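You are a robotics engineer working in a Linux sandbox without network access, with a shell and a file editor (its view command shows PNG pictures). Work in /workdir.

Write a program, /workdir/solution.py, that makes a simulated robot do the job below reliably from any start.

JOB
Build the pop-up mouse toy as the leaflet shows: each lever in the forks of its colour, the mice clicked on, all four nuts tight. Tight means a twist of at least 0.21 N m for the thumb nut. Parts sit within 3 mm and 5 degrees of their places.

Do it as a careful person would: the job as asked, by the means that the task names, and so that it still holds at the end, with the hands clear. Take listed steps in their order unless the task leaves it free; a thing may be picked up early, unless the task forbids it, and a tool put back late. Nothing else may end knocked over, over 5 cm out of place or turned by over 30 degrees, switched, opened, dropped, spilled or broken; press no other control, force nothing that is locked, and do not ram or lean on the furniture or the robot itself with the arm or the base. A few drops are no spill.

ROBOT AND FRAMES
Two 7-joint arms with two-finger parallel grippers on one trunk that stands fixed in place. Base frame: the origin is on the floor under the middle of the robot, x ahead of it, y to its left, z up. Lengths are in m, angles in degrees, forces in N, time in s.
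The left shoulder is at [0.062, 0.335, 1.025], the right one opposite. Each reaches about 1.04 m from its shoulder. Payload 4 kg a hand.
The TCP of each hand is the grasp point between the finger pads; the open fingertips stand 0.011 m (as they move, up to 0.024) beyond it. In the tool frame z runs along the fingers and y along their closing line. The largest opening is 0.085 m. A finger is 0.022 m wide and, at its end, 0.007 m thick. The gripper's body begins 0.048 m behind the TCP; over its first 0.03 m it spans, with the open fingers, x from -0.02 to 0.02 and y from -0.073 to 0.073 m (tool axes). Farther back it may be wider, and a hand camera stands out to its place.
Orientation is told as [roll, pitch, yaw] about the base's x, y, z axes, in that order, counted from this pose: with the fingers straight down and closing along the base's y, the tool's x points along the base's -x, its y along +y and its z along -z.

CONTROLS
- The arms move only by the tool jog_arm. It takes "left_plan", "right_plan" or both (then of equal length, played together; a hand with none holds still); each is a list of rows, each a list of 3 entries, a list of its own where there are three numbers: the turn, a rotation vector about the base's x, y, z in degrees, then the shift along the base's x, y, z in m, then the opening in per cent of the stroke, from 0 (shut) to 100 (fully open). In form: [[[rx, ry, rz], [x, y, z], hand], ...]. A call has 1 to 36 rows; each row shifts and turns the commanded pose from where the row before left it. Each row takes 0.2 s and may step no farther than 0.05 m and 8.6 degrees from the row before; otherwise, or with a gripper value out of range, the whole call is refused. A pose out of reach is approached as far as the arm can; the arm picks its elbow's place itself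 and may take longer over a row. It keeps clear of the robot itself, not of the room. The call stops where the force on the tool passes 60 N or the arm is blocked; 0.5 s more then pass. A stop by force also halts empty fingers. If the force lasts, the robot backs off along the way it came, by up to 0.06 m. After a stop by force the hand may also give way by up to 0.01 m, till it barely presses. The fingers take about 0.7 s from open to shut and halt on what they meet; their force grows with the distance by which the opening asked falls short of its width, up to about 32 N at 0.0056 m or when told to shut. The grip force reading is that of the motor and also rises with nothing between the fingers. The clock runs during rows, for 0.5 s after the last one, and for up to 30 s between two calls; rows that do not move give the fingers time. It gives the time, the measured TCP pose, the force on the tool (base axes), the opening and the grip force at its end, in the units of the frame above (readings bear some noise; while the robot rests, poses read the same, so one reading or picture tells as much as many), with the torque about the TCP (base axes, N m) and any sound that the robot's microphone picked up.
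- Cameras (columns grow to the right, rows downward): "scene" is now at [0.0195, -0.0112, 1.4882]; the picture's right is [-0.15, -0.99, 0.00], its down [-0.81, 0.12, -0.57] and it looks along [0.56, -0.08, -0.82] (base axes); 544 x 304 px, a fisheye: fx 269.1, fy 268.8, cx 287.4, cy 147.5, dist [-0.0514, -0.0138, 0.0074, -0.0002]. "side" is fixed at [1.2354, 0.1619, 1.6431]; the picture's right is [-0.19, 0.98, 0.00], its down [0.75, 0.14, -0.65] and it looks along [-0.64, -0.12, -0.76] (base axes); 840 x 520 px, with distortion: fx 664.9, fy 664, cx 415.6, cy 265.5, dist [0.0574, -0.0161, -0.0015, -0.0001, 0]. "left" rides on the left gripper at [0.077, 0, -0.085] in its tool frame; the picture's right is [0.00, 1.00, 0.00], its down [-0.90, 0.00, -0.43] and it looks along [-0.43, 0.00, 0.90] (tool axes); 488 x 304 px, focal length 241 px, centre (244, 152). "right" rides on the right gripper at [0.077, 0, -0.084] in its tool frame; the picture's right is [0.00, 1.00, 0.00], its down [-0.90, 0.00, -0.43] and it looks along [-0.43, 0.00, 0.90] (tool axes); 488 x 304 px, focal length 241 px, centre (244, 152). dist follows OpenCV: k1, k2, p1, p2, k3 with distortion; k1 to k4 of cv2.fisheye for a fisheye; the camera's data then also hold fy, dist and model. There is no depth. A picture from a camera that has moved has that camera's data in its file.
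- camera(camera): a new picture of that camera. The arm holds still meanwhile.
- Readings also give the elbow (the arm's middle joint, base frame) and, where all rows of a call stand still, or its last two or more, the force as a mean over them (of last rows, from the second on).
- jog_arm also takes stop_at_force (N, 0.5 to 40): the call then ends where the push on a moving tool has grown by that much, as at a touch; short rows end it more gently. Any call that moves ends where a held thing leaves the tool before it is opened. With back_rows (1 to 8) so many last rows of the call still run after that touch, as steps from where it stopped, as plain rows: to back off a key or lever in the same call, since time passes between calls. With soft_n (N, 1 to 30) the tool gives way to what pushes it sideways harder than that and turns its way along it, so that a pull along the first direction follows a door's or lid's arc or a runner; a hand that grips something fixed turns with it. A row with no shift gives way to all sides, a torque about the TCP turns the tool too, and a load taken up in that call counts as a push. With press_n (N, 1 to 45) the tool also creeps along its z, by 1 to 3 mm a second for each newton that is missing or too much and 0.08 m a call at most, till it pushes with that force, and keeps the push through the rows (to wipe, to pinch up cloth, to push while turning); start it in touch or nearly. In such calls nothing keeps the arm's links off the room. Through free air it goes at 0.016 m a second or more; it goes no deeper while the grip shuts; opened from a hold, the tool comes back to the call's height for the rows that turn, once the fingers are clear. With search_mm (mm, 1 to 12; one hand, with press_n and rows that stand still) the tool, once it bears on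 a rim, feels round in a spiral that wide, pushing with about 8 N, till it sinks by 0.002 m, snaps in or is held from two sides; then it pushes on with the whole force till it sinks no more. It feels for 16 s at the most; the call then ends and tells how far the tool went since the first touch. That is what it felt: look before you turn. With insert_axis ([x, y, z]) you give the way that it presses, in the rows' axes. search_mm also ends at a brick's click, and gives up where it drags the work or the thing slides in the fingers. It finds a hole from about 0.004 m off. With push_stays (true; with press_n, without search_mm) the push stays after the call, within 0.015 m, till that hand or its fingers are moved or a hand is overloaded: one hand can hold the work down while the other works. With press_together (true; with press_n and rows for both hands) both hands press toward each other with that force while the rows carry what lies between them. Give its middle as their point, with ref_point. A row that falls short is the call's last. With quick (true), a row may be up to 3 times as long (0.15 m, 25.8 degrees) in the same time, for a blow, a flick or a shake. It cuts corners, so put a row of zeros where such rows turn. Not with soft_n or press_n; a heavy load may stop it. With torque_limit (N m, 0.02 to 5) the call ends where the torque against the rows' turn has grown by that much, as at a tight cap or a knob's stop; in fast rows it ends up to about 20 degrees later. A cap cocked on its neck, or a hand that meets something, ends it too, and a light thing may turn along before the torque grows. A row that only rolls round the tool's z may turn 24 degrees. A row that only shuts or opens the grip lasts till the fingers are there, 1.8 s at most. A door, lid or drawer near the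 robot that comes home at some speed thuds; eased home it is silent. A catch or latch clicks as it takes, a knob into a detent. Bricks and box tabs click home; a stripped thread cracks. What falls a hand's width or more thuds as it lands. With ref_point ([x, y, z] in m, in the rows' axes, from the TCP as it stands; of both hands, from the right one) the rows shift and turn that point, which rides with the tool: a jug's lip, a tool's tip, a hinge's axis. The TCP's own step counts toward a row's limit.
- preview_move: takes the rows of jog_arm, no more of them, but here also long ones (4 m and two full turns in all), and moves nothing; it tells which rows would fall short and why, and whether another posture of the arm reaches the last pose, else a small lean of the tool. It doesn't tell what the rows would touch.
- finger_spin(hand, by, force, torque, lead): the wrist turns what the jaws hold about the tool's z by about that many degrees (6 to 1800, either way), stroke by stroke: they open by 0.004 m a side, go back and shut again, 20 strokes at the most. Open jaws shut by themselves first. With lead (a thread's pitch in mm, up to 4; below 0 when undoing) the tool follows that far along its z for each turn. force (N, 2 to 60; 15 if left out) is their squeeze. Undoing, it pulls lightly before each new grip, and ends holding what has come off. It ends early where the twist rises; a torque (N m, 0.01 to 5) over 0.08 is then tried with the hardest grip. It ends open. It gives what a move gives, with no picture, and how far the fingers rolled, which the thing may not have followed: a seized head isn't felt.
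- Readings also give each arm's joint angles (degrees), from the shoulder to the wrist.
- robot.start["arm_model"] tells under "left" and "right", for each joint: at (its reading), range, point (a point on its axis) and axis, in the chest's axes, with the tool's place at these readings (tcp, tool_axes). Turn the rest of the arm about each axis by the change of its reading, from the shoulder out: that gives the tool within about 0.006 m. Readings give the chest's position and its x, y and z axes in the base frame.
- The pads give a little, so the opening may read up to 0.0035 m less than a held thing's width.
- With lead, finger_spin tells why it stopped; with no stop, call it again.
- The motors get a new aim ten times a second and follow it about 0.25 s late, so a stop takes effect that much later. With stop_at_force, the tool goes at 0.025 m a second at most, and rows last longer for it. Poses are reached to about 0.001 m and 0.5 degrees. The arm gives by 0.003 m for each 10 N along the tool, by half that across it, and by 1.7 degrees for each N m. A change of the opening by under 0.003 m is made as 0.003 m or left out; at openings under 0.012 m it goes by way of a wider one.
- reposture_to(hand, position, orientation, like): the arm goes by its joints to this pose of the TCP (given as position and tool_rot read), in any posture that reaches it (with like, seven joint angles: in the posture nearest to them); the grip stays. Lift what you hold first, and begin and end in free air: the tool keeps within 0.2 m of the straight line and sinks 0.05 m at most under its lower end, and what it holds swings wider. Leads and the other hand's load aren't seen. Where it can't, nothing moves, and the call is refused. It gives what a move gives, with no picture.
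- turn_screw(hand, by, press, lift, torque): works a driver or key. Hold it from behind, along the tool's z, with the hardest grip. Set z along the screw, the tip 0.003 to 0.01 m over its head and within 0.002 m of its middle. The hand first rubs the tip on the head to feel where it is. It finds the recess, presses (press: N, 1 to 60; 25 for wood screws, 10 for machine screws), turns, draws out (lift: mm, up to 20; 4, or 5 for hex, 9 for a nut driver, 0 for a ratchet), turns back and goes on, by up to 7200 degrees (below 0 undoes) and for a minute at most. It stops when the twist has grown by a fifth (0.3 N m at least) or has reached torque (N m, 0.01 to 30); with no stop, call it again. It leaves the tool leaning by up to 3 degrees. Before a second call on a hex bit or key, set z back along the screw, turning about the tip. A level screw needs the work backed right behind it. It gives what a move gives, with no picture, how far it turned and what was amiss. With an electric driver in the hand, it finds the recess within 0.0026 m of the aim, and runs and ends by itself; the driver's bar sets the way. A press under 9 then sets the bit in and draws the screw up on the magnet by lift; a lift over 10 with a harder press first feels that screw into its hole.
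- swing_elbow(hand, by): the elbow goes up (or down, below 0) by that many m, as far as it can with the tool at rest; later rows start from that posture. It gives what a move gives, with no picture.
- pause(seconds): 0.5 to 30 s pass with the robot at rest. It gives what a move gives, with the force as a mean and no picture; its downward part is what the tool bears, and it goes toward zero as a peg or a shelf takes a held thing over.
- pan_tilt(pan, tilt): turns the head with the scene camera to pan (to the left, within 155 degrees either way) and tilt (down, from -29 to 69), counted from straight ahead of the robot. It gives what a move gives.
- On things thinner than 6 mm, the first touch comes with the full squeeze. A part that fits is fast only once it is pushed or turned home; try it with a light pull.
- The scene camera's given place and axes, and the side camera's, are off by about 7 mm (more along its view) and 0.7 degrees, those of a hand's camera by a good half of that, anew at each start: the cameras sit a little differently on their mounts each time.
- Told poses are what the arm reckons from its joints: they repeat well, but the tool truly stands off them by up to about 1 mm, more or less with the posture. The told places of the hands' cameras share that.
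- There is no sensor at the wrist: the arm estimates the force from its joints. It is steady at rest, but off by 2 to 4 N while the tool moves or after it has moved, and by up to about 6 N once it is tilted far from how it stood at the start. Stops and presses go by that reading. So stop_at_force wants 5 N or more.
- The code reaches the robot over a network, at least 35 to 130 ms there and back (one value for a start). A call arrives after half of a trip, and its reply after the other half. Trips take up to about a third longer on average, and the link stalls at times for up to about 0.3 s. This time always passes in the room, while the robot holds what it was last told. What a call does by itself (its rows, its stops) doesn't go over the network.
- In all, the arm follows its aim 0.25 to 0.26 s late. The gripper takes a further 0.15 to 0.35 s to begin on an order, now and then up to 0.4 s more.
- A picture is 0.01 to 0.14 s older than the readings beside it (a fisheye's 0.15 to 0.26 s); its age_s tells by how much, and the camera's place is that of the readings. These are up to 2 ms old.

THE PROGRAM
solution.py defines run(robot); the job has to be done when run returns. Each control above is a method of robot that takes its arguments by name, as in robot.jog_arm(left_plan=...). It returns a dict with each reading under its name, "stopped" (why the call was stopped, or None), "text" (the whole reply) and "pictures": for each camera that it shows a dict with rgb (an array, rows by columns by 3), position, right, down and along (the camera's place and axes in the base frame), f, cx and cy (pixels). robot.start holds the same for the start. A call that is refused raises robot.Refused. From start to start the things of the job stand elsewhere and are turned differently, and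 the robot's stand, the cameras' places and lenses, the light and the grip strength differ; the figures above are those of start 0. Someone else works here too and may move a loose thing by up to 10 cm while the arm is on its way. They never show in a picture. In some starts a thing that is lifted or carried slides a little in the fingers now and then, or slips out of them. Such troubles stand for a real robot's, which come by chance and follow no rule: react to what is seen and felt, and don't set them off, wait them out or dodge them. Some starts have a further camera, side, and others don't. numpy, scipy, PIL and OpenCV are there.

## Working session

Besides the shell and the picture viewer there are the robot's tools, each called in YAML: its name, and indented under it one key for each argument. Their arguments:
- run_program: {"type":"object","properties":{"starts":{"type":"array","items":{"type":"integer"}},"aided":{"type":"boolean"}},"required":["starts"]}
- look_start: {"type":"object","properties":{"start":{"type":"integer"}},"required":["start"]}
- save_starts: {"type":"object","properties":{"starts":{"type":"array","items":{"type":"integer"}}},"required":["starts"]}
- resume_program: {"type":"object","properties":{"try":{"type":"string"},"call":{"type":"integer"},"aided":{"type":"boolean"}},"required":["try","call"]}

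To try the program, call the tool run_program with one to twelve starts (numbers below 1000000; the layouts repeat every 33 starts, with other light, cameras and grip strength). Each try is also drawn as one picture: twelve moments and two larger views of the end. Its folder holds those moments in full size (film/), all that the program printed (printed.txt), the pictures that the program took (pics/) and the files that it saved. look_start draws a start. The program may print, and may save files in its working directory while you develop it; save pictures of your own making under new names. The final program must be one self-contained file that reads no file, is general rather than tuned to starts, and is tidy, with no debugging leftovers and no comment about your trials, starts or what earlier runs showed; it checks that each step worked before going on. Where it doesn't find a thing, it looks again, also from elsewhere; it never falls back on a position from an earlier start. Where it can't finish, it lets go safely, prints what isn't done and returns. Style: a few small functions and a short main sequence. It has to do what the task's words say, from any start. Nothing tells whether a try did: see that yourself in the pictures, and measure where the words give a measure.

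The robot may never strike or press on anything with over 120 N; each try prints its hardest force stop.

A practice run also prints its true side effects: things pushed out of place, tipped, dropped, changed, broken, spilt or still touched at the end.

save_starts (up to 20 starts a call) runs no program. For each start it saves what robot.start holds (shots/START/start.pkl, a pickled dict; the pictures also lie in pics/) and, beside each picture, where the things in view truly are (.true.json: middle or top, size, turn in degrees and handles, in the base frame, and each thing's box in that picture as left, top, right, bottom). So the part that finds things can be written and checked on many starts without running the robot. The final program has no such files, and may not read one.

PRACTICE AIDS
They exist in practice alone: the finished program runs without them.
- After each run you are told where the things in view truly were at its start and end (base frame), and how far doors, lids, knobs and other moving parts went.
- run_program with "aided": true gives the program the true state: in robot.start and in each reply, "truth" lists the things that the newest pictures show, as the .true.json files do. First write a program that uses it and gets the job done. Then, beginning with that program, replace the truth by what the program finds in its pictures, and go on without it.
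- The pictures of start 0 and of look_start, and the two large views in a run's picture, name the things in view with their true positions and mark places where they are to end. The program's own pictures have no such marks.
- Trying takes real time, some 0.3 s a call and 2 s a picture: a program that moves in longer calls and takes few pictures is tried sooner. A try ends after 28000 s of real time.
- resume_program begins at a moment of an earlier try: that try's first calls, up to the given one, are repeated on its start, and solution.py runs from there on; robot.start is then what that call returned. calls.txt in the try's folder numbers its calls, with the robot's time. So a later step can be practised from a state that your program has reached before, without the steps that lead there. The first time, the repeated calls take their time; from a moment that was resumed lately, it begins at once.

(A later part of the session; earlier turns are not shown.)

```bash
cd /workdir && cat src/c_vision.py
```

```text
# ---------------------------------------------------------------- seeing
# Hue (degrees), saturation and brightness of each colour.
COLOURS = {"red": ((-15, 17), (0.4, 2), (0.25, 2)), "green": ((84, 140), (0.25, 2), (0.2, 2)),
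           "blue": ((198, 240), (0.28, 2), (0.25, 2)), "white": (None, (-1, 0.17), (0.66, 2)),
           "grey": (None, (-1, 0.2), (0.3, 0.93)), "dark": (None, (-1, 2), (-1, 0.45)),
           "pink": ((-45, 16), (0.12, 0.5), (0.4, 2)), "wood": ((22, 62), (0.2, 0.66), (0.4, 2)),
           "yellow": ((43, 70), (0.2, 2), (0.5, 2)), "teal": ((150, 195), (0.13, 0.55), (0.2, 2)),
           "brass": ((20, 65), (0.15, 2), (0.35, 2))}


def ramp(value, limits, width):
    return np.clip(np.minimum(value - limits[0], limits[1] - value) / width + 0.5, 0, 1)


def sample(image, pixels):
    if not pixels.size:
        return np.zeros(pixels.shape[:-1] + image.shape[2:])
    flat = pixels.reshape(-1, pixels.shape[-2], 2).astype(np.float32)
    return cv2.remap(image, flat, None, cv2.INTER_LINEAR).reshape(pixels.shape[:-1] + image.shape[2:])


def camera_frame(picture):
    T = pose(picture["position"])
    T[:3, :3] = Rotation.from_matrix(np.array([picture[k] for k in ("right", "down", "along")]).T).as_matrix()
    return T


class View:
    """A picture of a hand's camera: its colours, its edges, and the pixels that the hand leaves free."""

    def __init__(self, picture, frame, gains=(1, 1, 1), tool=None, gap=None):
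        self.rgb = picture["rgb"].astype(np.float32)
        self.shade = 0.5 if frame[2, 3] < TABLE + 0.3 else 1  # a hand close by takes light away
        self.frame, self.eye = frame, frame[:3, 3]
        self.f, self.centre = picture["f"], np.array([picture["cx"], picture["cy"]]) - 0.5
        fine = cv2.GaussianBlur(cv2.resize(self.rgb, None, fx=2, fy=2, interpolation=cv2.INTER_CUBIC), (0, 0), 1)
        gx, gy = cv2.Sobel(fine, -1, 1, 0) / 4, cv2.Sobel(fine, -1, 0, 1) / 4
        self.tensor = np.dstack([(gx * gx).mean(2), (gx * gy).mean(2), (gy * gy).mean(2)])
        balanced = np.minimum(cv2.GaussianBlur(self.rgb, (0, 0), 0.6) * gains / 255, min(gains))
        self.hsv = cv2.cvtColor(balanced.astype(np.float32), cv2.COLOR_RGB2HSV)
        self.maps = {}
        self.inside = np.pad(np.ones(np.subtract(self.rgb.shape[:2], 4), np.float32), 2)
        self.free, self.tool, self.fingers = self.inside.copy(), tool, tool is not None and finger_solid(gap)
        for hull in self.fingers.hulls if self.fingers else ():
            self.blank(self.free, moved(tool, hull.points))
        self.free = cv2.erode(self.free, np.ones((3, 3)))

    def project(self, points):
        local = (points - self.eye) @ self.frame[:3, :3]
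        return local[..., :2] / np.maximum(local[..., 2:], 0.01) * self.f + self.centre

    def sees(self, points):
        return sample(self.free, self.project(np.atleast_2d(points))) > 0.5

    def blank(self, mask, corners):
        cv2.fillConvexPoly(mask, cv2.convexHull(self.project(corners).round().astype(np.int32)), 0)

    def unexplained(self, things):
        """The free pixels, less those that show an edge or a paint of these things."""
        mask = np.ones_like(self.free)
        for thing in things:
            x, y = self.project(moved(thing.pose, thing.shape.point)).round().astype(int).clip(0, np.subtract(mask.shape[::-1], 1)).T
            mask[y, x] = 0
            for points in thing.shape.painted:
                self.blank(mask, moved(thing.pose, points))
        return self.free * cv2.erode(mask, np.ones((5, 5)))

    def colour(self, name):
        if name not in self.maps:
            hue, saturation, (dim, bright) = COLOURS[name]
            h, s, v = cv2.split(self.hsv)
            self.maps[name] = ramp(s, saturation, 0.08) * ramp(v, (dim * self.shade, bright), 0.15)
            if hue:
                self.maps[name] *= ramp(wrap(h - np.mean(hue)) + np.mean(hue), hue, 6).astype(np.float32)
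        return self.maps[name]

    def lines(self):
        """The directions of the edges, in the table's axes, as three pictures."""
        if "lines" not in self.maps:
            xx, xy, yy = cv2.split(cv2.resize(self.tensor, None, fx=0.5, fy=0.5, interpolation=cv2.INTER_AREA))
            (a, b), (c, d) = unit(self.frame[:2, :2]).tolist()
            parts = (a * a * xx + 2 * a * b * xy + b * b * yy, a * c * xx + (a * d + b * c) * xy + b * d * yy,
                     c * c * xx + 2 * c * d * xy + d * d * yy)
            self.maps["lines"] = [cv2.GaussianBlur(part / (xx + yy + 40), (0, 0), 0.6) for part in parts]
        return self.maps["lines"]

    def strength(self, pixels, normals):
        """How strong an edge lies across each normal."""
        xx, xy, yy = np.moveaxis(sample(self.tensor, pixels * 2 + 0.5), -1, 0)
        nx, ny = normals[..., 0], normals[..., 1]
        across = xx * nx * nx + 2 * xy * nx * ny + yy * ny * ny
        return np.sqrt(np.maximum(across - 1.5 * (xx + yy - across), 0))

    def nearest_edges(self, pixels, normals, reach):
        """The way along each normal to the likeliest edge, and the trust in it."""
        steps = np.arange(-reach - 1, reach + 1.01, 0.25)
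        g = self.strength(pixels[:, None] + steps[:, None] * normals[:, None], normals[:, None])
        mid = g[:, 1:-1]
        merit = (mid > g[:, :-2]) * (mid >= g[:, 2:]) * mid / (mid + 10) * np.exp(-0.85 * (steps[1:-1] / reach) ** 2)
        k = merit.argmax(1)
        a, b, c = (g[np.arange(len(g)), k + i] for i in range(3))
        way = steps[k + 1] + 0.25 * np.clip(0.5 * (a - c) / (a - 2 * b + c - 1e-6), -1, 1)
        return way, (merit.max(1) > 0) * b ** 2 / (b ** 2 + 36)

    def bare(self, points, others):
        """Which points neither the fingers nor other things hide."""
        def hidden(solid, T, among):
            return solid.hides(moved(inv(T), self.eye), moved(inv(T), points[among]))

        bare = (sample(self.inside, self.project(points)) > 0.5) & (points[:, 2] > TABLE + 0.5 * MM)
        doubt = bare & ~self.sees(points)
        if self.fingers and doubt.any():
            bare[doubt] = ~hidden(self.fingers, self.tool, doubt)
        for thing in others:
            bare[bare] = ~hidden(thing.shape, thing.pose, bare)
        return bare

    def outline(self, shape, T, others=()):
        """The edge points of a shape that show in this view, with their normals in the picture."""
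        k = shape.edges(moved(inv(T), self.eye))
        k = k[self.bare(moved(T, shape.point[k]), others)]
        points = moved(T, shape.point[k])
        tangent = unit(self.project(points + 1e-4 * shape.along[k] @ T[:3, :3].T) - self.project(points))
        return points, tangent[:, ::-1] * [1, -1]


def fit(shape, T, views, spread, others=(), reaches=(4, 2.5, 1.5, 1.2), about=None, axes=np.eye(3)):
    """Slides a shape onto the edges in the views; spread is the trust in T (mm and degrees, by axis)."""
    about = moved(T, shape.middle) if about is None else about
    scale = np.kron(np.diag([MM, np.pi / 180]), axes) * np.array(spread, float)
    start, x = T, np.zeros(6)
    for reach in reaches:
        rows, ways, trusts = [], [], []
        for view in views:
            points, normals = view.outline(shape, T, others)
            pixels = view.project(points)
            way, trust = view.nearest_edges(pixels, normals, reach)
            depth = (points - view.eye) @ view.frame[:3, 2]
            pull = np.c_[normals * view.f, -((pixels - view.centre) * normals).sum(1)] @ view.frame[:3, :3].T / depth[:, None]
            rows.append(np.c_[pull, np.cross(points - about - scale[:3] @ x, pull)] @ scale)
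            ways.append(way)
            trusts.append(trust)
        J, way, trust = map(np.concatenate, (rows, ways, trusts))
        step = np.zeros(6)
        for _ in range(4):
            w = trust / (1 + ((way - J @ step) / (0.35 * reach)) ** 2)
            step = np.linalg.solve((J.T * w) @ J + np.eye(6), (J.T * w) @ way - x)
        x += step
        T = shifted(turned(start, np.degrees(scale[3:] @ x), about), scale[:3] @ x)
    return T


def calibrate(pictures, tools):
    """How the camera truly sits against its told place, and its white balance, both from the open fingers."""
    mounts = [inv(tool) @ camera_frame(p) for p, tool in zip(pictures, tools)]
    mount = pose(np.mean(mounts, 0)[:3, 3])
    mount[:3, :3] = Rotation.from_matrix(np.mean(mounts, 0)[:3, :3]).as_matrix()
    dim = np.median([np.sqrt(np.minimum(p["rgb"].max(2), 130) / 130) * 255 for p in pictures], 0)
    view = View(dict(pictures[0], rgb=np.dstack([dim] * 3)), tools[0] @ mount)
    fingers = FingerOutline()
    points, normals = view.outline(fingers, tools[0])

    def clearness(points):
        g = view.strength(view.project(points), normals)
        return (g / (g + 15)).mean(-1)

    shifts = box(*[np.arange(-reach, reach, 0.8) for reach in (11, 11, 19)]) @ view.frame[:3, :3].T
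    likeliest = shifts[np.argsort(-np.concatenate([clearness(points + part[:, None]) for part in np.array_split(shifts, 8)]))[:30]]
    fits = [fit(fingers, shifted(tools[0], shift), [view], (9, 9, 9, 0.8, 0.8, 0.8), reaches=(3, 2, 1.5, 1.5), about=view.eye) for shift in likeliest]
    T = max(fits, key=lambda T: clearness(moved(T @ inv(tools[0]), points)))
    flanks = view.project(moved(T, box([11], (-45.5, 45.5), range(-22, 0, 2))))
    grey = np.median([sample(p["rgb"].astype(np.float32), flanks) for p in pictures], (0, 1))
    return inv(mount) @ inv(T) @ view.frame @ BIAS, np.array([1.04, 1.01, 0.95]) * grey.mean() / grey


BIAS = pose(mm(0, -1.3, -0.5))
```

```bash
cd /workdir && cat src/d_find.py
```

```text
# ---------------------------------------------------------------- finding
SURE = 0.48  # the likeness from which a thing counts as seen


def screens(things, shape, T, views):
    """The things that may hide a part of this shape in the views."""
    sights = np.vstack([np.linspace(moved(T, shape.middle), view.eye, 20) for view in views])
    return [t for t in things if t.kind not in (RACK, TRAY, LEAFLET) and t.distance(sights).min() < shape.radius + 0.01]


def facing(views, point, count=4):
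    """The nearest views that show a point."""
    return sorted((v for v in views if v.sees(point)[0]), key=lambda v: norm(v.eye - point))[:count]


def likeness(shape, T, views, others=(), nudges=np.eye(4)[None]):
    """How well edges and colours bear out a shape at T, for each small nudge of it (0 to 1)."""
    def pixels(points):
        return view.project(np.einsum("nij,pj->npi", nudges[:, :3, :3], points, optimize=True) + nudges[:, None, :3, 3])

    edges, colours = [], {}
    for view in views:
        points, normals = view.outline(shape, T, others)
        every = len(points) // 400 + 1
        g = view.strength(pixels(points[::every]), normals[::every])
        edges.append(g / (g + 7))
        k = shape.faces(moved(inv(T), view.eye))
        k = k[view.bare(moved(T, shape.skin[k]), others)]
        for name in set(shape.colour[k]) - {""}:
            points = moved(T, shape.skin[k][shape.colour[k] == name])
            colours.setdefault(name, []).append(sample(view.colour(name), pixels(points[::len(points) // 100 + 1])))
    if not colours:
        return np.zeros(len(nudges))
    colours = [np.hstack(c) for c in colours.values()]
    weights = [c.shape[1] ** 0.5 for c in colours]
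    edges = np.hstack(edges)
    sunk = TABLE - 4 * MM - ((nudges @ T)[:, 2, :3] @ shape.corners.T).min(1) - (nudges @ T)[:, 2, 3]
    return 0.6 * edges.sum(1) / (edges.shape[1] + 5) + 0.4 * np.average([c.mean(1) for c in colours], 0, weights) - 10 * sunk.clip(0)


def shake(shape, T, views, spread, others=(), scales=(1, 0.6, 0.3), count=150):
    """The best of many poses around T, and its likeness."""
    dice = np.random.default_rng(0)
    for scale in scales:
        x = dice.normal(size=(count, 6)) * spread * scale
        x[0] = 0
        about = moved(T, shape.middle)
        nudges = np.tile(np.eye(4), (count, 1, 1))
        nudges[:, :3, :3] = Rotation.from_rotvec(x[:, 3:], degrees=True).as_matrix()
        nudges[:, :3, 3] = about + x[:, :3] * MM - nudges[:, :3, :3] @ about
        scores = likeness(shape, T, views, others, nudges)
        T = nudges[scores.argmax()] @ T
    return scores.max(), T


def best(scored, count):
    return [T for _, T in sorted(scored, key=lambda pair: -pair[0])[:count]]


def settle(kind, guesses, views, others=(), play=3.0, lift=None, tilt=None):
    """The thing that the views show near one of the guessed poses; play, lift (mm) and tilt say how far off it may be."""
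    shape, tilt = kind.shape, tilt or kind.tilt
    spread = np.array([play, play, lift or min(tilt + 0.7, 3), tilt, tilt, min(np.degrees(3 * MM / shape.radius), 8)])
    guesses = best([shake(kind.sketch if kind in LEVERS else shape, T, views, spread, others) for T in guesses], 3)
    for count in (3, 1) if kind.twins else ():
        twins = best([shake(shape, T @ twin, views, spread, others, (0.3,), 40) for T in guesses[:count] for twin in kind.twins], count + 1)
        guesses = best([shake(shape, T, views, spread, others, (0.6, 0.3)) for T in twins + guesses[count:]], 4)
    fits = [fit(shape, T, views, 2 * spread, others, (*wide, 2.5, 1.5, 1.5, 1.2)) for T in guesses for wide in ((), (6, 4))]
    return max((Thing(kind, T, likeness(shape, T, views, others)[0]) for T in fits), key=lambda thing: thing.score)


def taken(kind, T, things):
    """Whether one of the things, and more of it than a stud, is in the place of the core of this one."""
    core = moved(T, kind.shape.hulls[0].points.mean(0)) + np.vstack([np.zeros(3), box((-5.3, 5.3), (-5.3, 5.3), [0])])
    return any((thing.distance(core) < 1.5 * MM).sum() > 1 for thing in things)


def distinct(found, known):
    things = []
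    for thing in sorted(found, key=lambda thing: -thing.score):
        if thing.score > SURE and not taken(thing.kind, thing.pose, known + things):
            things.append(thing)
    return things


def clear(thing):
    return thing.score > (0.52 if thing.kind is MOUSE else 0.62)


class Map:
    """The views laid over each other on level planes. With the known things blanked out, it serves to find what has fallen."""
    LEVEL, LOW, HIGH = 6 * MM, np.array([0.34, -0.7]), np.array([1.02, 0.7])

    def __init__(self, views, mirages, known=()):
        self.views, self.mirages, self.fallen, self.layers = views, mirages, bool(known), {}
        self.free = [view.unexplained(known) for view in views]

    def layer(self, name, level, cell):
        """A colour's share in each cell, or with name 0 to 2 a part of the tensor of the edges."""
        if (name, level, cell) not in self.layers:
            if cell > 2:
                fine = self.layer(name, level, 2)
                layer = cv2.resize(fine, None, fx=2 / cell, fy=2 / cell, interpolation=cv2.INTER_AREA)
            else:
                total, count = np.zeros((2, *((self.HIGH - self.LOW) / (2 * MM)).astype(int)), np.float32)
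                for view, mask in zip(self.views, self.free):
                    to_table = np.array([[0, 2 * MM, self.LOW[0] + MM], [2 * MM, 0, self.LOW[1] + MM], [0, 0, TABLE + level * self.LEVEL]])
                    lens = np.array([[view.f, 0, view.centre[0]], [0, view.f, view.centre[1]], [0, 0, 1]])
                    H = lens @ view.frame[:3, :3].T @ (to_table - np.outer(view.eye, [0, 0, 1]))
                    free, image = (cv2.warpPerspective(a, H, total.shape[::-1], flags=cv2.INTER_LINEAR | cv2.WARP_INVERSE_MAP)
                                   for a in (mask, view.colour(name) if name in COLOURS else view.lines()[name]))
                    total += free * image
                    count += free
                layer = total / (count + 0.3)
            self.layers[name, level, cell] = layer
        return self.layers[name, level, cell]

    @staticmethod
    def marks(shape, T):
        """The traits by which a resting shape shows from above, each a list of (layer, place, weight)."""
        eye = moved(inv(T), UP * 99)
        k = shape.faces(eye)
        skin, names = moved(T, shape.skin[k]), shape.colour[k]
        traits = {}
        for name in set(names) - {""}:
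            points = skin[names == name][::(names == name).sum() // 25 + 1]
            traits[name] = [(name, p, 1 / len(points)) for p in points]
        k = shape.edges(eye)
        points, along = moved(T, shape.point[k]), unit(shape.along[k] @ T[:3, :3].T)
        flank = (np.abs(along @ T[:3, 1]) < 0.7) * np.sign(shape.point[k, 1] + 1e-9)
        for side in set(flank):
            chosen = np.flatnonzero(flank == side)[::(flank == side).sum() // 18 + 1]
            traits[side] = [(i, p, w / len(chosen)) for p, (x, y, _) in zip(points[chosen], along[chosen])
                           for i, w in enumerate((y * y - 0.3, -2 * x * y, x * x - 0.3))]
        halo = (points + np.multiply.outer((-7 * MM, 7 * MM), np.cross(along, UP))).reshape(-1, 3)
        gap, nearest = cKDTree(skin[:, :2]).query(halo[:, :2])
        for name in set(names) & {"dark", "grey", "yellow", *ROWS}:
            out = halo[(gap > 5 * MM) & (names[nearest] == name)]
            out = out[::len(out) // 16 + 1]
            traits[name] += [(name, p, -0.8 / len(out)) for p in out]
        return list(traits.values())

    def response(self, trait, cell):
        total = np.zeros_like(self.layer(0, 1, cell))
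        for name, p, weight in trait:
            layer = self.layer(name, round((p[2] - TABLE) / self.LEVEL), cell)
            i, j = np.round(p[:2] / (cell * MM)).astype(int)
            rows, columns = (slice(max(-d, 0), max(n - max(d, 0), 0)) for d, n in zip((i, j), total.shape))
            total[rows, columns] += np.float32(weight) * layer[rows.start + i:rows.stop + i, columns.start + j:columns.stop + j]
        return np.log(np.maximum(total, 0) + 0.04)

    def hints(self, kind, known):
        """Sets of free poses at which a thing of this kind may be, the likeliest first."""
        rests, cell = kind.spills if self.fallen else kind.rests, 2 if kind.shape.radius < 0.05 else 4
        scores = np.array([np.mean([self.response(t, cell) for t in self.marks(kind.sketch, T)], 0) for T in rests], np.float16)
        top = np.exp(scores.max(0).astype(np.float32))
        for _ in range(40):
            i, j = np.unravel_index(top.argmax(), top.shape)
            at = np.r_[self.LOW + (np.array([i, j]) + 0.5) * cell * MM, 0]
            poses = [shifted(rests[k], at) for k in np.argsort(-scores[:, i, j])[:19 if kind is MOUSE else 8 if self.fallen else 3]]
            if not all(taken(kind, T, known) for T in poses[:1 + 2 * self.fallen]):
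                yield poses
            cv2.circle(top, (int(j), int(i)), int(18 / cell), 0, -1)

    def examine(self, kind, guesses, known):
        """The thing near the guesses; it scores less in mid-air or where a close look was in vain, and nothing if it is another lever."""
        views = facing(self.views, moved(guesses[0], kind.shape.middle))
        if not views:
            return Thing(kind, guesses[0])
        play = dict(lift=5, tilt=6) if self.fallen else {}
        thing = settle(kind, guesses, views, screens(known, kind.shape, guesses[0], views), **play)
        afloat = self.fallen and thing.cloud[:, 2].min() > TABLE + 6 * MM and all(t.distance(thing.cloud).min() > 5 * MM for t in known)
        thing.score -= 0.02 * self.fallen + 0.12 * afloat + 0.06 * sum(norm(thing.middle - place) < 0.02 for place in self.mirages)
        if kind in LEVERS and kind is not max(LEVERS, key=lambda other: likeness(other.shape, thing.pose, views)[0]):
            thing.score = 0
        return thing

    def find(self, kind, count, known, found):
        """Up to count things of a kind that are not among the known ones; some may have been found already."""
        sure = list(filter(clear, distinct(found, known)))
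        if len(sure) < count:
            hints = islice(self.hints(kind, known + sure), count - len(sure) + (6 if self.fallen else 3 if count > 1 else 1))
            found = found + [self.examine(kind, guesses, known) for guesses in hints]
        return distinct(found, known)[:count]

    def clutter(self, known):
        """Points over whatever else lies on the table."""
        other = 1 - np.maximum(self.layer("wood", 2, 4), self.layer("teal", 2, 4)) > 0.75
        cells = np.argwhere(cv2.morphologyEx(other.astype(np.uint8), cv2.MORPH_OPEN, np.ones((12, 12))))
        points = np.c_[self.LOW + (cells + 0.5) * 4 * MM, np.full(len(cells), TABLE + 0.03)]
        return points[cKDTree(np.vstack([t.cloud[:, :2] for t in known])).query(points[:, :2])[0] > 0.012]
```

```bash
cd /workdir && cat src/e_arm.py src/f_bench.py
```

```text
# ---------------------------------------------------------------- the arms
class Mishap(Exception):
    """A step went wrong; a new try may mend it."""


class Arm:
    UPPER, FORE, WRIST, REACH = 0.421, 0.3145, 0.3095, 0.726
    OVERHEAD = TABLE + 0.11  # nothing but the leaflet stands this high
    GIVE = 0.3 * MM  # sideways, for each newton

    def __init__(self, robot, side):
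        self.robot, self.side, self.sign = robot, side, 1 if side == "left" else -1
        self.shoulder = np.array([0.061, 0.332 * self.sign, 1.025])
        self.home = hand((0.40, 0.56 * self.sign, 1.0), 180 + 25 * self.sign)
        self.reading = robot.start
        self.aim, self.opening = self.tool, 85
        self.fix, self.gains = None, None
        self.held, self.hold, self.origin, self.width = None, None, None, 0
        self.clicked = False

    @property
    def tool(self):
        roll, pitch, yaw = self.reading[f"{self.side}_tool_rot"]
        return pose(self.reading[f"{self.side}_position"], z=yaw, y=pitch, x=roll) @ pose(y=180)

    @property
    def gap(self):
        return self.reading[f"{self.side}_finger_gap"] / MM

    @property
    def flipped(self):
        """Whether the upper arm has passed over the vertical, which leaves the first joint little range."""
        return self.reading[f"{self.side}_joint angles"][1] < 0

    @property
    def force(self):
        return np.array(self.reading[f"{self.side}_wrist_force"])

    def effort(self, T, lift=0.04):
        """How awkward each of these tool poses is; endless if it, or the pose so much higher, is out of reach."""
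        x, z = T[..., :3, 0], T[..., :3, 2]
        wrist = T[..., :3, 3] - self.WRIST * z - self.shoulder
        span, raised = norm(wrist, axis=-1), norm(wrist + lift * UP, axis=-1)
        side = unit(np.cross(UP, wrist))
        bend = np.arccos(np.clip((span ** 2 + self.FORE ** 2 - self.UPPER ** 2) / (2 * span * self.FORE), -1, 1))[..., None]
        forearm = np.cos(bend) * unit(wrist) + np.sin(bend) * np.cross(side, unit(wrist))
        hinge = unit(np.cross(forearm, z))
        q5, q6 = angle(hinge, side), angle(forearm, z)
        q7, lean = angle(x, np.cross(z, hinge)), angle(z, -UP)
        twist = np.abs(wrap(heading(self.upright(T)) - heading(wrist)))
        easy = (span > 0.28) & (raised < self.REACH) & (q5 < 95) & (q6 > 12) & (q6 < 105) & (np.maximum(q7, twist) < 160)
        cost = (lean / 22) ** 2 + (q5 / 60) ** 2 + (q7 / 120) ** 4 + np.maximum(raised - 0.70, 0) / 0.015
        return np.where(easy, cost, np.inf)

    @staticmethod
    def upright(T):
        """The tool's x once the tool is swung to point straight down."""
        x, z = T[..., :3, 0], T[..., :3, 2]
        return x + x[..., 2:] / (1.000001 - z[..., 2:]) * (z - UP)

    def split(self, T):
        """A pose as place, swing from the vertical and twist, the last counted without passing the wrist's stop."""
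        swing = unit(np.cross(-UP, T[:3, 2])) * angle(-UP, T[:3, 2])
        bearing = heading(T[:3, 3] - self.WRIST * T[:3, 2] - self.shoulder)
        return np.r_[T[:3, 3], swing, bearing + wrap(heading(self.upright(T)) - bearing)]

    def between(self, A, B):
        a, b = self.split(A), self.split(B)
        count = int(max(norm(b[:3] - a[:3]) / 0.008, norm(b[3:] - a[3:]) / 1.3)) + 2
        return [turned(hand(v[:3], v[6] + 180), v[3:6], v[:3]) for v in np.linspace(a, b, count)[1:]]

    def lowest(self, T, opening=0):
        points = hand_solid(round(opening or self.opening or self.gap)).corners
        if self.held:
            points = np.vstack([points, moved(inv(self.hold), self.held.shape.corners)])
        return moved(T, points)[:, 2].min()

    def aloft(self, T):
        """The pose raised clear of the table's things."""
        return self.raised(T, max(self.OVERHEAD - self.lowest(T), 0))

    def raised(self, T, by):
        """The pose so much higher, and drawn in if it is then out of reach."""
        T = shifted(T, UP * by)
        wrist = T[:3, 3] - self.WRIST * T[:3, 2] - self.shoulder
        excess = max(norm(wrist[:2]) - np.sqrt(self.REACH ** 2 - wrist[2] ** 2), 0)
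        return shifted(T, -excess * unit(wrist * [1, 1, 0]))

    def call(self, control, **options):
        self.reading = getattr(self.robot, control)(**options)
        self.clicked |= "heard: snap" in self.reading["text"]
        if self.held:
            self.held.pose = self.tool @ inv(self.hold)
        return self.reading["stopped"]

    def follow(self, legs, step=0.047, rest=0, loaded=False, **options):
        """Runs along chains of poses; gives the reason if the arm stopped on the way."""
        rows, percent = [], round(self.opening / 0.85, 1)
        for leg in legs:
            for T, after in zip(leg, leg[1:] + [None]):
                if after is None or norm((after - self.aim)[:3, 3]) > step or norm(turn_between(self.aim, after)) > 8.2:
                    count = int(max(norm((T - self.aim)[:3, 3]) / step, norm(turn_between(self.aim, T)) / 8.2) - 1e-6) + 1
                    for left in range(count, 0, -1):
                        turn, shift = (turn_between(self.aim, T) / left).round(1), ((T - self.aim)[:3, 3] / left).round(4)
                        self.aim = shifted(turned(self.aim, turn, self.aim[:3, 3]), shift)
                        rows.append([turn.tolist(), shift.tolist(), percent])
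        rows += [[[0, 0, 0], [0, 0, 0], percent]] * rest
        stopped = None
        while rows and not stopped:
            stopped = self.call("jog_arm", **{f"{self.side}_plan": rows[:36]}, **options)
            rows = rows[36:]
        off, turn = (self.tool - self.aim)[:3, 3], turn_between(self.aim, self.tool)
        if stopped:
            self.aim = self.tool
        elif not loaded and not options:
            share = 0.4 if norm(off) < 0.004 and norm(turn) < 2.5 else 1
            self.aim = shifted(turned(self.aim, share * turn, self.aim[:3, 3]), share * off)
        return stopped

    def move(self, T, **options):
        return self.follow([self.between(self.aim, T)], **options)

    def travel(self, T):
        """Goes to a pose over the tops of the things."""
        start, end = self.aloft(self.aim), self.aloft(T)
        legs = [self.between(self.aim, start), [self.aloft(P) for P in self.between(start, end)], self.between(end, T)]
        stopped = self.follow(legs, rest=1)
        if stopped or norm((self.tool - T)[:3, 3]) > 0.005 or norm(turn_between(self.tool, T)) > 3:
            raise Mishap(stopped or f"the {self.side} arm fell short")

    def rise(self, by):
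        return self.move(self.raised(self.aim, by), step=0.02, rest=1)

    def over(self, T):
        return (self.tool - T)[2, 3]

    def press(self, T, force, depth):
        """Presses down in small steps, each set back on the plumb line through T, until a click, this force, or this depth under T."""
        idle = self.force
        for _ in range(40):
            load = self.force - idle
            if self.clicked or load[2] > force or self.over(T) < -depth:
                break
            drift = (self.tool - T)[:3, 3] - self.GIVE * load
            aim = turned(self.aim, 0.7 * turn_between(self.tool, T), self.aim[:3, 3])
            self.move(shifted(aim, np.r_[-0.8 * drift[:2], -2.2 * MM]), loaded=True)
        self.move(self.tool, step=0.008, rest=1, loaded=True)

    def set_opening(self, opening):
        self.opening = min(opening, 85)
        self.follow([], rest=3)

    def straighten(self):
        """Goes home by the joints, elbow up."""
        self.move(self.aloft(self.aim))
        with suppress(self.robot.Refused):
            self.call("reposture_to", hand=self.side, position=self.home[:3, 3].tolist(), orientation=[0, 0, -155 * self.sign],
                      like=[-34 * self.sign, 20, 0, 90, 0, 70, 0])
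        self.aim = self.tool
        with suppress(Mishap):
            self.park()

    def park(self):
        if norm((self.aim - self.home)[:3, 3]) > 0.01:
            self.travel(self.home)

    def picture(self):
        return self.robot.camera(camera=self.side)["pictures"][self.side]

    def view(self, picture, tool):
        return View(picture, camera_frame(picture) @ self.fix, self.gains, tool, round(self.gap))

    def look(self):
        return self.view(self.picture(), self.tool)

    def sweep(self, shift):
        """Views from above of this arm's half of the table."""
        self.opening, pictures, tools = 85, [], []
        for row, x in enumerate((0.74, 0.58, 0.42)):
            for y in (0.1, 0.3, 0.5)[::(-1) ** row]:
                self.travel(hand(shift + (x, y * self.sign, 0.97), 180, 25))
                pictures.append(self.picture())
                tools.append(self.tool)
        self.park()
        if self.fix is None:
            self.fix, self.gains = calibrate(pictures, tools)
        return [self.view(picture, tool) for picture, tool in zip(pictures, tools)]


# ---------------------------------------------------------------- the bench: what is where, and how to get at it
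BERTH = 1.5 * MM


class Bench:
    def __init__(self, robot):
        self.arms = [Arm(robot, "left"), Arm(robot, "right")]
        self.base, self.trays, self.leaflet = None, [], []
        self.loose, self.seated = [], {}
        self.clutter = None
        self.slide = np.zeros(3)  # how far the base has yet to be drawn
        self.berth = BERTH  # the least room for the fingers; it shrinks while no way is found
        self.shunned = []  # tool poses at which something went wrong
        self.mirages = []  # places at which a close look found nothing
        self.viewpoints = cycle([mm(0, 0, 0), mm(-60, 50, 0), mm(-30, -50, 0), mm(-80, 0, 20)])

    @property
    def things(self):
        return [*self.leaflet, *self.trays, *filter(None, [self.base]), *self.seated.values(), *self.loose]

    @property
    def guises(self):
        """What the base may look like by now."""
        return (TOY,) if LID in self.seated else (BASE, TOY)

    def lacking(self, kind):
        return sum(seat.kind is kind for seat in SEATS) - sum(thing.kind is kind for thing in self.things)

    def screens(self, thing, view):
        return screens([t for t in self.things if t is not thing], thing.shape, thing.pose, [view])

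    def use(self, arm):
        for other in self.arms:
            if other is not arm:
                other.park()
        if arm.flipped:
            arm.straighten()

    def set_base(self, T):
        for thing in [*self.seated.values(), *(t for t in self.loose if t.fast)]:
            thing.pose = T @ inv(self.base.pose) @ thing.pose
        self.base = Thing(BASE, T)

    def survey(self):
        """Looks over the whole table and finds all that is not yet built in."""
        views, shift = [], next(self.viewpoints)
        for arm in self.arms:
            self.use(arm)
            views += arm.sweep(shift)
        top, before, doubtful = Map(views, self.mirages), self.things, []
        self.loose = [t for t in self.loose if t.fast]

        def find(kind, count, known):
            earlier = [t.pose for t in before if t.kind is (BASE if kind is TOY else kind) and t not in known]
            return top.find(kind, count, known, [top.examine(kind, [T], known) for T in earlier])

        self.leaflet = find(LEAFLET, 1, []) or self.leaflet
        trays = find(RACK, 1, []) or self.trays[:1]
        self.trays = trays + (find(TRAY, 1, trays) or self.trays[1:])
        fitted = [t for t in self.seated.values() if t.kind is not BOARD]
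        bases = next(filter(None, (find(kind, 1, self.leaflet + fitted) for kind in self.guises)), [])
        if not bases or [tray.kind for tray in self.trays] != [RACK, TRAY]:
            self.trays = []
            raise Mishap("the base or a tray is not to be seen")
        self.set_base(bases[0].pose)
        seat = next(seat for seat in SEATS if seat not in self.seated)
        before += [Thing(seat.kind, shifted(self.base.pose @ seat.pose, UP * k * seat.entry)) for k in (0, 0.7)]
        for kind in PARTS:
            for thing in find(kind, self.lacking(kind), self.things):
                (self.loose if clear(thing) else doubtful).append(thing)
        rest = Map(views, self.mirages, self.things)
        for kind in PARTS:
            self.loose += rest.find(kind, self.lacking(kind), self.things, [t for t in doubtful if t.kind is kind])
        self.clutter = cKDTree(top.clutter(self.things))

    def floor(self, points):
        """The height of what lies under the points: the table, a tray, the base or the fitted board."""
        def over(slab):
            return (np.abs(moved(inv(slab.pose), points)[..., :2]) < slab.shape.hulls[0].max_bound[:2]).all(-1)

        heights = [5 * over(tray) for tray in self.trays] + [14 * over(self.base)]
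        if LID in self.seated:
            heights.append(78 * over(self.seated[LID]) * (points[..., 2] > TABLE + 0.07))
        return TABLE + np.max(heights, 0) * MM

    def obstacles(self, *without):
        return cKDTree(np.vstack([t.cloud for t in self.things if t not in without]))

    def clearance(self, T, opening, obstacles):
        """How far the hand at this pose stays from the table and the obstacles."""
        solid = hand_solid(round(opening))
        corners = moved(T, solid.corners)
        points = moved(inv(T), obstacles.data[obstacles.query_ball_point(moved(T, (0, 0, -0.07)), 0.15)])
        close = points[(np.abs(points[:, 1]) < 0.085) & (points[:, 2] < 0.035)]
        return min((corners[:, 2] - self.floor(corners)).min() + 2 * MM, solid.distance(close).min(initial=0.02))

    def risk(self, T, opening, obstacles):
        """The cost of the hand's nearness to things at this pose."""
        room = self.clearance(T, opening, obstacles)
        if room < self.berth:
            return np.inf
        shunned = sum(norm((T - S)[:3, 3]) < 0.015 and norm(turn_between(T, S)) < 25 for S in self.shunned)
        near_clutter = self.clutter.query(moved(T, hand_solid(opening).corners))[0].min() < 0.008
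        return max(6 - room / MM, 0) ** 2 / 8 + 2 * shunned + 2 * near_clutter

    def site(self):
        """Points over the ground that the toy needs, on its way and at its end."""
        ground = moved(self.base.pose, box(np.linspace(-105, 69, 19), np.linspace(-120, 120, 25), [0]))
        return cKDTree(np.vstack([ground + k * self.slide for k in (0, 0.5, 1)])[:, :2])

    def outside(self, points):
        """How far the points lie outside the ground that the trays span."""
        sides = ConvexHull(np.vstack([moved(t.pose, t.shape.corners)[:, :2] for t in self.trays])).equations
        return (points[..., :2] @ sides[:, :2].T + sides[:, 2]).max(-1)

    def stops(self, part, attitudes):
        """Free poses in which a part can be set down for a while."""
        spots = box(range(340, 1020, 4), range(-700, 700, 4), [0])
        points = self.obstacles(part).data
        busy = cKDTree(points[points[:, 2] > TABLE + 8 * MM, :2])
        room = np.min([busy.query(spots[:, :2], distance_upper_bound=0.05)[0].clip(0, 0.05), self.site().query(spots[:, :2])[0] - 0.02,
                       0.02 - self.outside(spots)], 0)
        free, poses = spots[room > 0.015], []
        for T in (part.kind.resting(turn @ A, np.zeros(3)) for A in attitudes for turn in circle(30)):
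            cells = (free[:, None, :2] + moved(T, part.shape.cloud[::len(part.shape.cloud) // 40])[:, :2] - spots[0, :2]) / (4 * MM)
            least = sample(room.reshape(170, 350).astype(np.float32), cells[..., ::-1]).min(1)
            merit = np.where(least > 0.012, least.clip(0, 0.035) - 0.05 * free[:, 0], -np.inf)
            for _ in range(12):
                if np.isfinite(merit.max(initial=-np.inf)):
                    spot = free[merit.argmax()]
                    merit[norm(free - spot, axis=1) < 0.05] = -np.inf
                    poses.append(shifted(T, spot + UP * self.floor(spot)))
        return poses

    def plan(self, part, goals=None, lean=60, direct=False):
        """The first move of the cheapest chain that takes a part to one of the goals, or else upright to any free spot."""
        kind, obstacles = part.kind, self.obstacles(part)
        starts, upright, lying = stances(part), [], []
        if tumbled(part):
            rolls = [a for a in (roll_of(part) - 45, roll_of(part) + 45) if abs(wrap(a)) < abs(roll_of(part)) - 20]
            upright = [shifted(T, UP * 7 * MM) for T in self.stops(part, [pose(x=a) for a in rolls])]
        elif not direct and kind is not BOARD:
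            upright = self.stops(part, [pose()])
            lying = self.stops(part, [aim for aim, _ in starts]) if part.tilt > 45 and kind not in LEVERS else []
        stops, ends = (upright + lying, goals) if goals else (lying, upright)
        nodes = np.array([aim for aim, _ in starts] + stops + ends)
        first, last = len(starts), len(starts) + len(stops)
        tools, rough = nodes[:, None] @ kind.tools, np.array([hold.rough for hold in kind.holds])
        cost = np.array([arm.effort(tools) for arm in self.arms]) + rough
        cost[:, angle(tools[..., :3, 2], -UP) > np.where(np.arange(len(nodes)) < last, 56, lean)[:, None]] = np.inf
        cost[:, last:, rough > 0] += np.inf if goals else 0
        cost[:, :first] += [norm((tools[:first] - arm.aim)[..., :3, :], axis=(-1, -2)) / 3 for arm in self.arms]
        cost[:, :first] += np.array([norm(turn_between(aim, part.pose)) / 20 * (kind in LEVERS) for aim, _ in starts])[:, None]
        checked = set()
        while True:
            chain = cheapest_chain(cost, first, last)
            if not chain and direct:
                raise Mishap(f"no way to grip the {kind.name}")
            if not chain:
                return self.shove(part, obstacles)
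            fresh = {(node, hold) for _, start, end, hold in chain for node in (start, end)} - checked
            if not fresh:
                arm, start, end, hold = chain[0]
                return Move(self.arms[arm], kind.holds[hold].width, tools[start, hold], starts[start][1], nodes[end], tools[end, hold], end >= last)
            for node, hold in fresh:
                cost[:, node, hold] += self.risk(tools[node, hold], kind.holds[hold].width + 6, obstacles)
            checked |= fresh

    def in_the_open(self, part, obstacles):
        """Whether some hand has room to grip a part."""
        tools = stances(part)[0][0] @ part.kind.tools
        easy = (np.min([arm.effort(tools) for arm in self.arms], 0) < 8) & (angle(tools[:, :3, 2], -UP) < 50)
        return any(self.risk(tools[k], part.kind.holds[k].width + 6, obstacles) < 1 for k in np.flatnonzero(easy))

    def shove(self, part, obstacles):
        """A push with the shut fingers that takes a hemmed-in part into the open."""
        def room(shift):
            return walls.query((cloud + shift)[:, :2])[0].min()

        def trouble(push):
            cramped = sum(max(0.005 - room(k * push), 0) for k in (0.25, 0.5, 0.75)) + max(0.016 - room(push), 0)
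            return norm(push) / 6 + cramped + max(self.outside(part.middle + push), 0) / 6

        cloud = part.cloud
        bottom, top = cloud[:, 2].min(), cloud[:, 2].max()
        walls = cKDTree(obstacles.data[obstacles.data[:, 2] > bottom + 4 * MM, :2])
        pushes = [moved(turn, mm(length, 0, 0)) for turn in circle(15) for length in (12, 18, 26, 36, 50, 65, 85)]
        for push in sorted(pushes, key=trouble):
            way, target = unit(push), shifted(part.pose, push)
            if min(room(k * push) for k in np.linspace(0.3, 1, 8)) < min(room(0), 2 * MM) or not self.in_the_open(Thing(part.kind, target), obstacles):
                continue
            behind = part.middle - way * (((part.middle - cloud) @ way).max() + 0.011)
            for z, lean, side, arm in product(np.arange(bottom + 3 * MM, top - 5 * MM, 2 * MM), (0, 15, -15, 30, -30), (90, -90), self.arms):
                path = [hand(np.r_[behind[:2], z] + k * (push + 0.004 * way), heading(way) + side, lean) @ pose(mm(0, 0, -fingertip(0)))
                        for k in np.linspace(0, 1, 5)]
                if arm.effort(np.array(path), 0.05).max() < 5 and all(self.risk(T, 0, obstacles) < 2 for T in path):
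                    return Move(arm, 0, path[0], part.pose, target, path[-1], False)
        self.berth -= 0.8 * MM
        raise Mishap(f"no way to move the {part.kind.name}")


Move = namedtuple("Move", "arm width pick held target put final")


def cheapest_chain(cost, first, last, toll=5.0):
    """Moves (arm, from, to, hold) from a node before first to one from last on; cost is by arm, node and hold."""
    togo = np.where(np.arange(cost.shape[1]) < last, np.inf, 0)
    for _ in range(4):
        put = cost + togo[:, None]
        pick = cost + put.min(1)[:, None]
        togo[first:last] = pick[:, first:last].min((0, 2)) + toll
    chain, node = [], pick[:, :first].min((0, 2)).argmin()
    while node < last and np.isfinite(pick[:, node].min()):
        arm, hold = np.unravel_index(pick[:, node].argmin(), pick[:, node].shape)
        chain.append((arm, node, put[arm, :, hold].argmin(), hold))
        node = chain[-1][2]
    return chain


def roll_of(part):
    return np.degrees(np.arctan2(part.pose[2, 1], part.pose[2, 2]))


def tumbled(part):
    """Whether it is a lever on its side or back, which has to be tipped over its edge."""
    return part.kind in LEVERS and abs(roll_of(part)) > 70


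def stances(part):
    """Pairs of poses: one to aim a grip at, and the one that the part has once the fingers have shut."""
    T, kind = part.pose, part.kind
    if kind in LEVERS:
        roll = (roll_of(part) + 45) % 90 - 45 if tumbled(part) else roll_of(part)
        return [(P, P) for P in (T @ pose(x=-np.clip(roll, -most, most)) for most in ((0, 10, 20, 30) if abs(roll) > 3 else (3,)))]
    if kind is MOUSE and part.tilt > 30:
        waist = pose(moved(T, mm(0, 0, 5.5)), z=heading(T[:3, 2]), y=part.tilt)  # set down 25 degrees short of upright, it rights itself
        return [(waist @ pose(y=-25) @ pose(mm(0, 0, -10)), waist @ pose(mm(0, 0, -5.5)))]
    if kind in (SPACER, NUT) and part.tilt > 45:
        ends = [pose(T[:3, 3], z=heading(end), y=angle(end, UP)) for end in (T[:3, 2], -T[:3, 2])]
        return [(P @ pose(mm(0, 0, 9), y=-5) @ pose(mm(0, 0, -9)), P) for P in ends]
    return [(T, T)]
```

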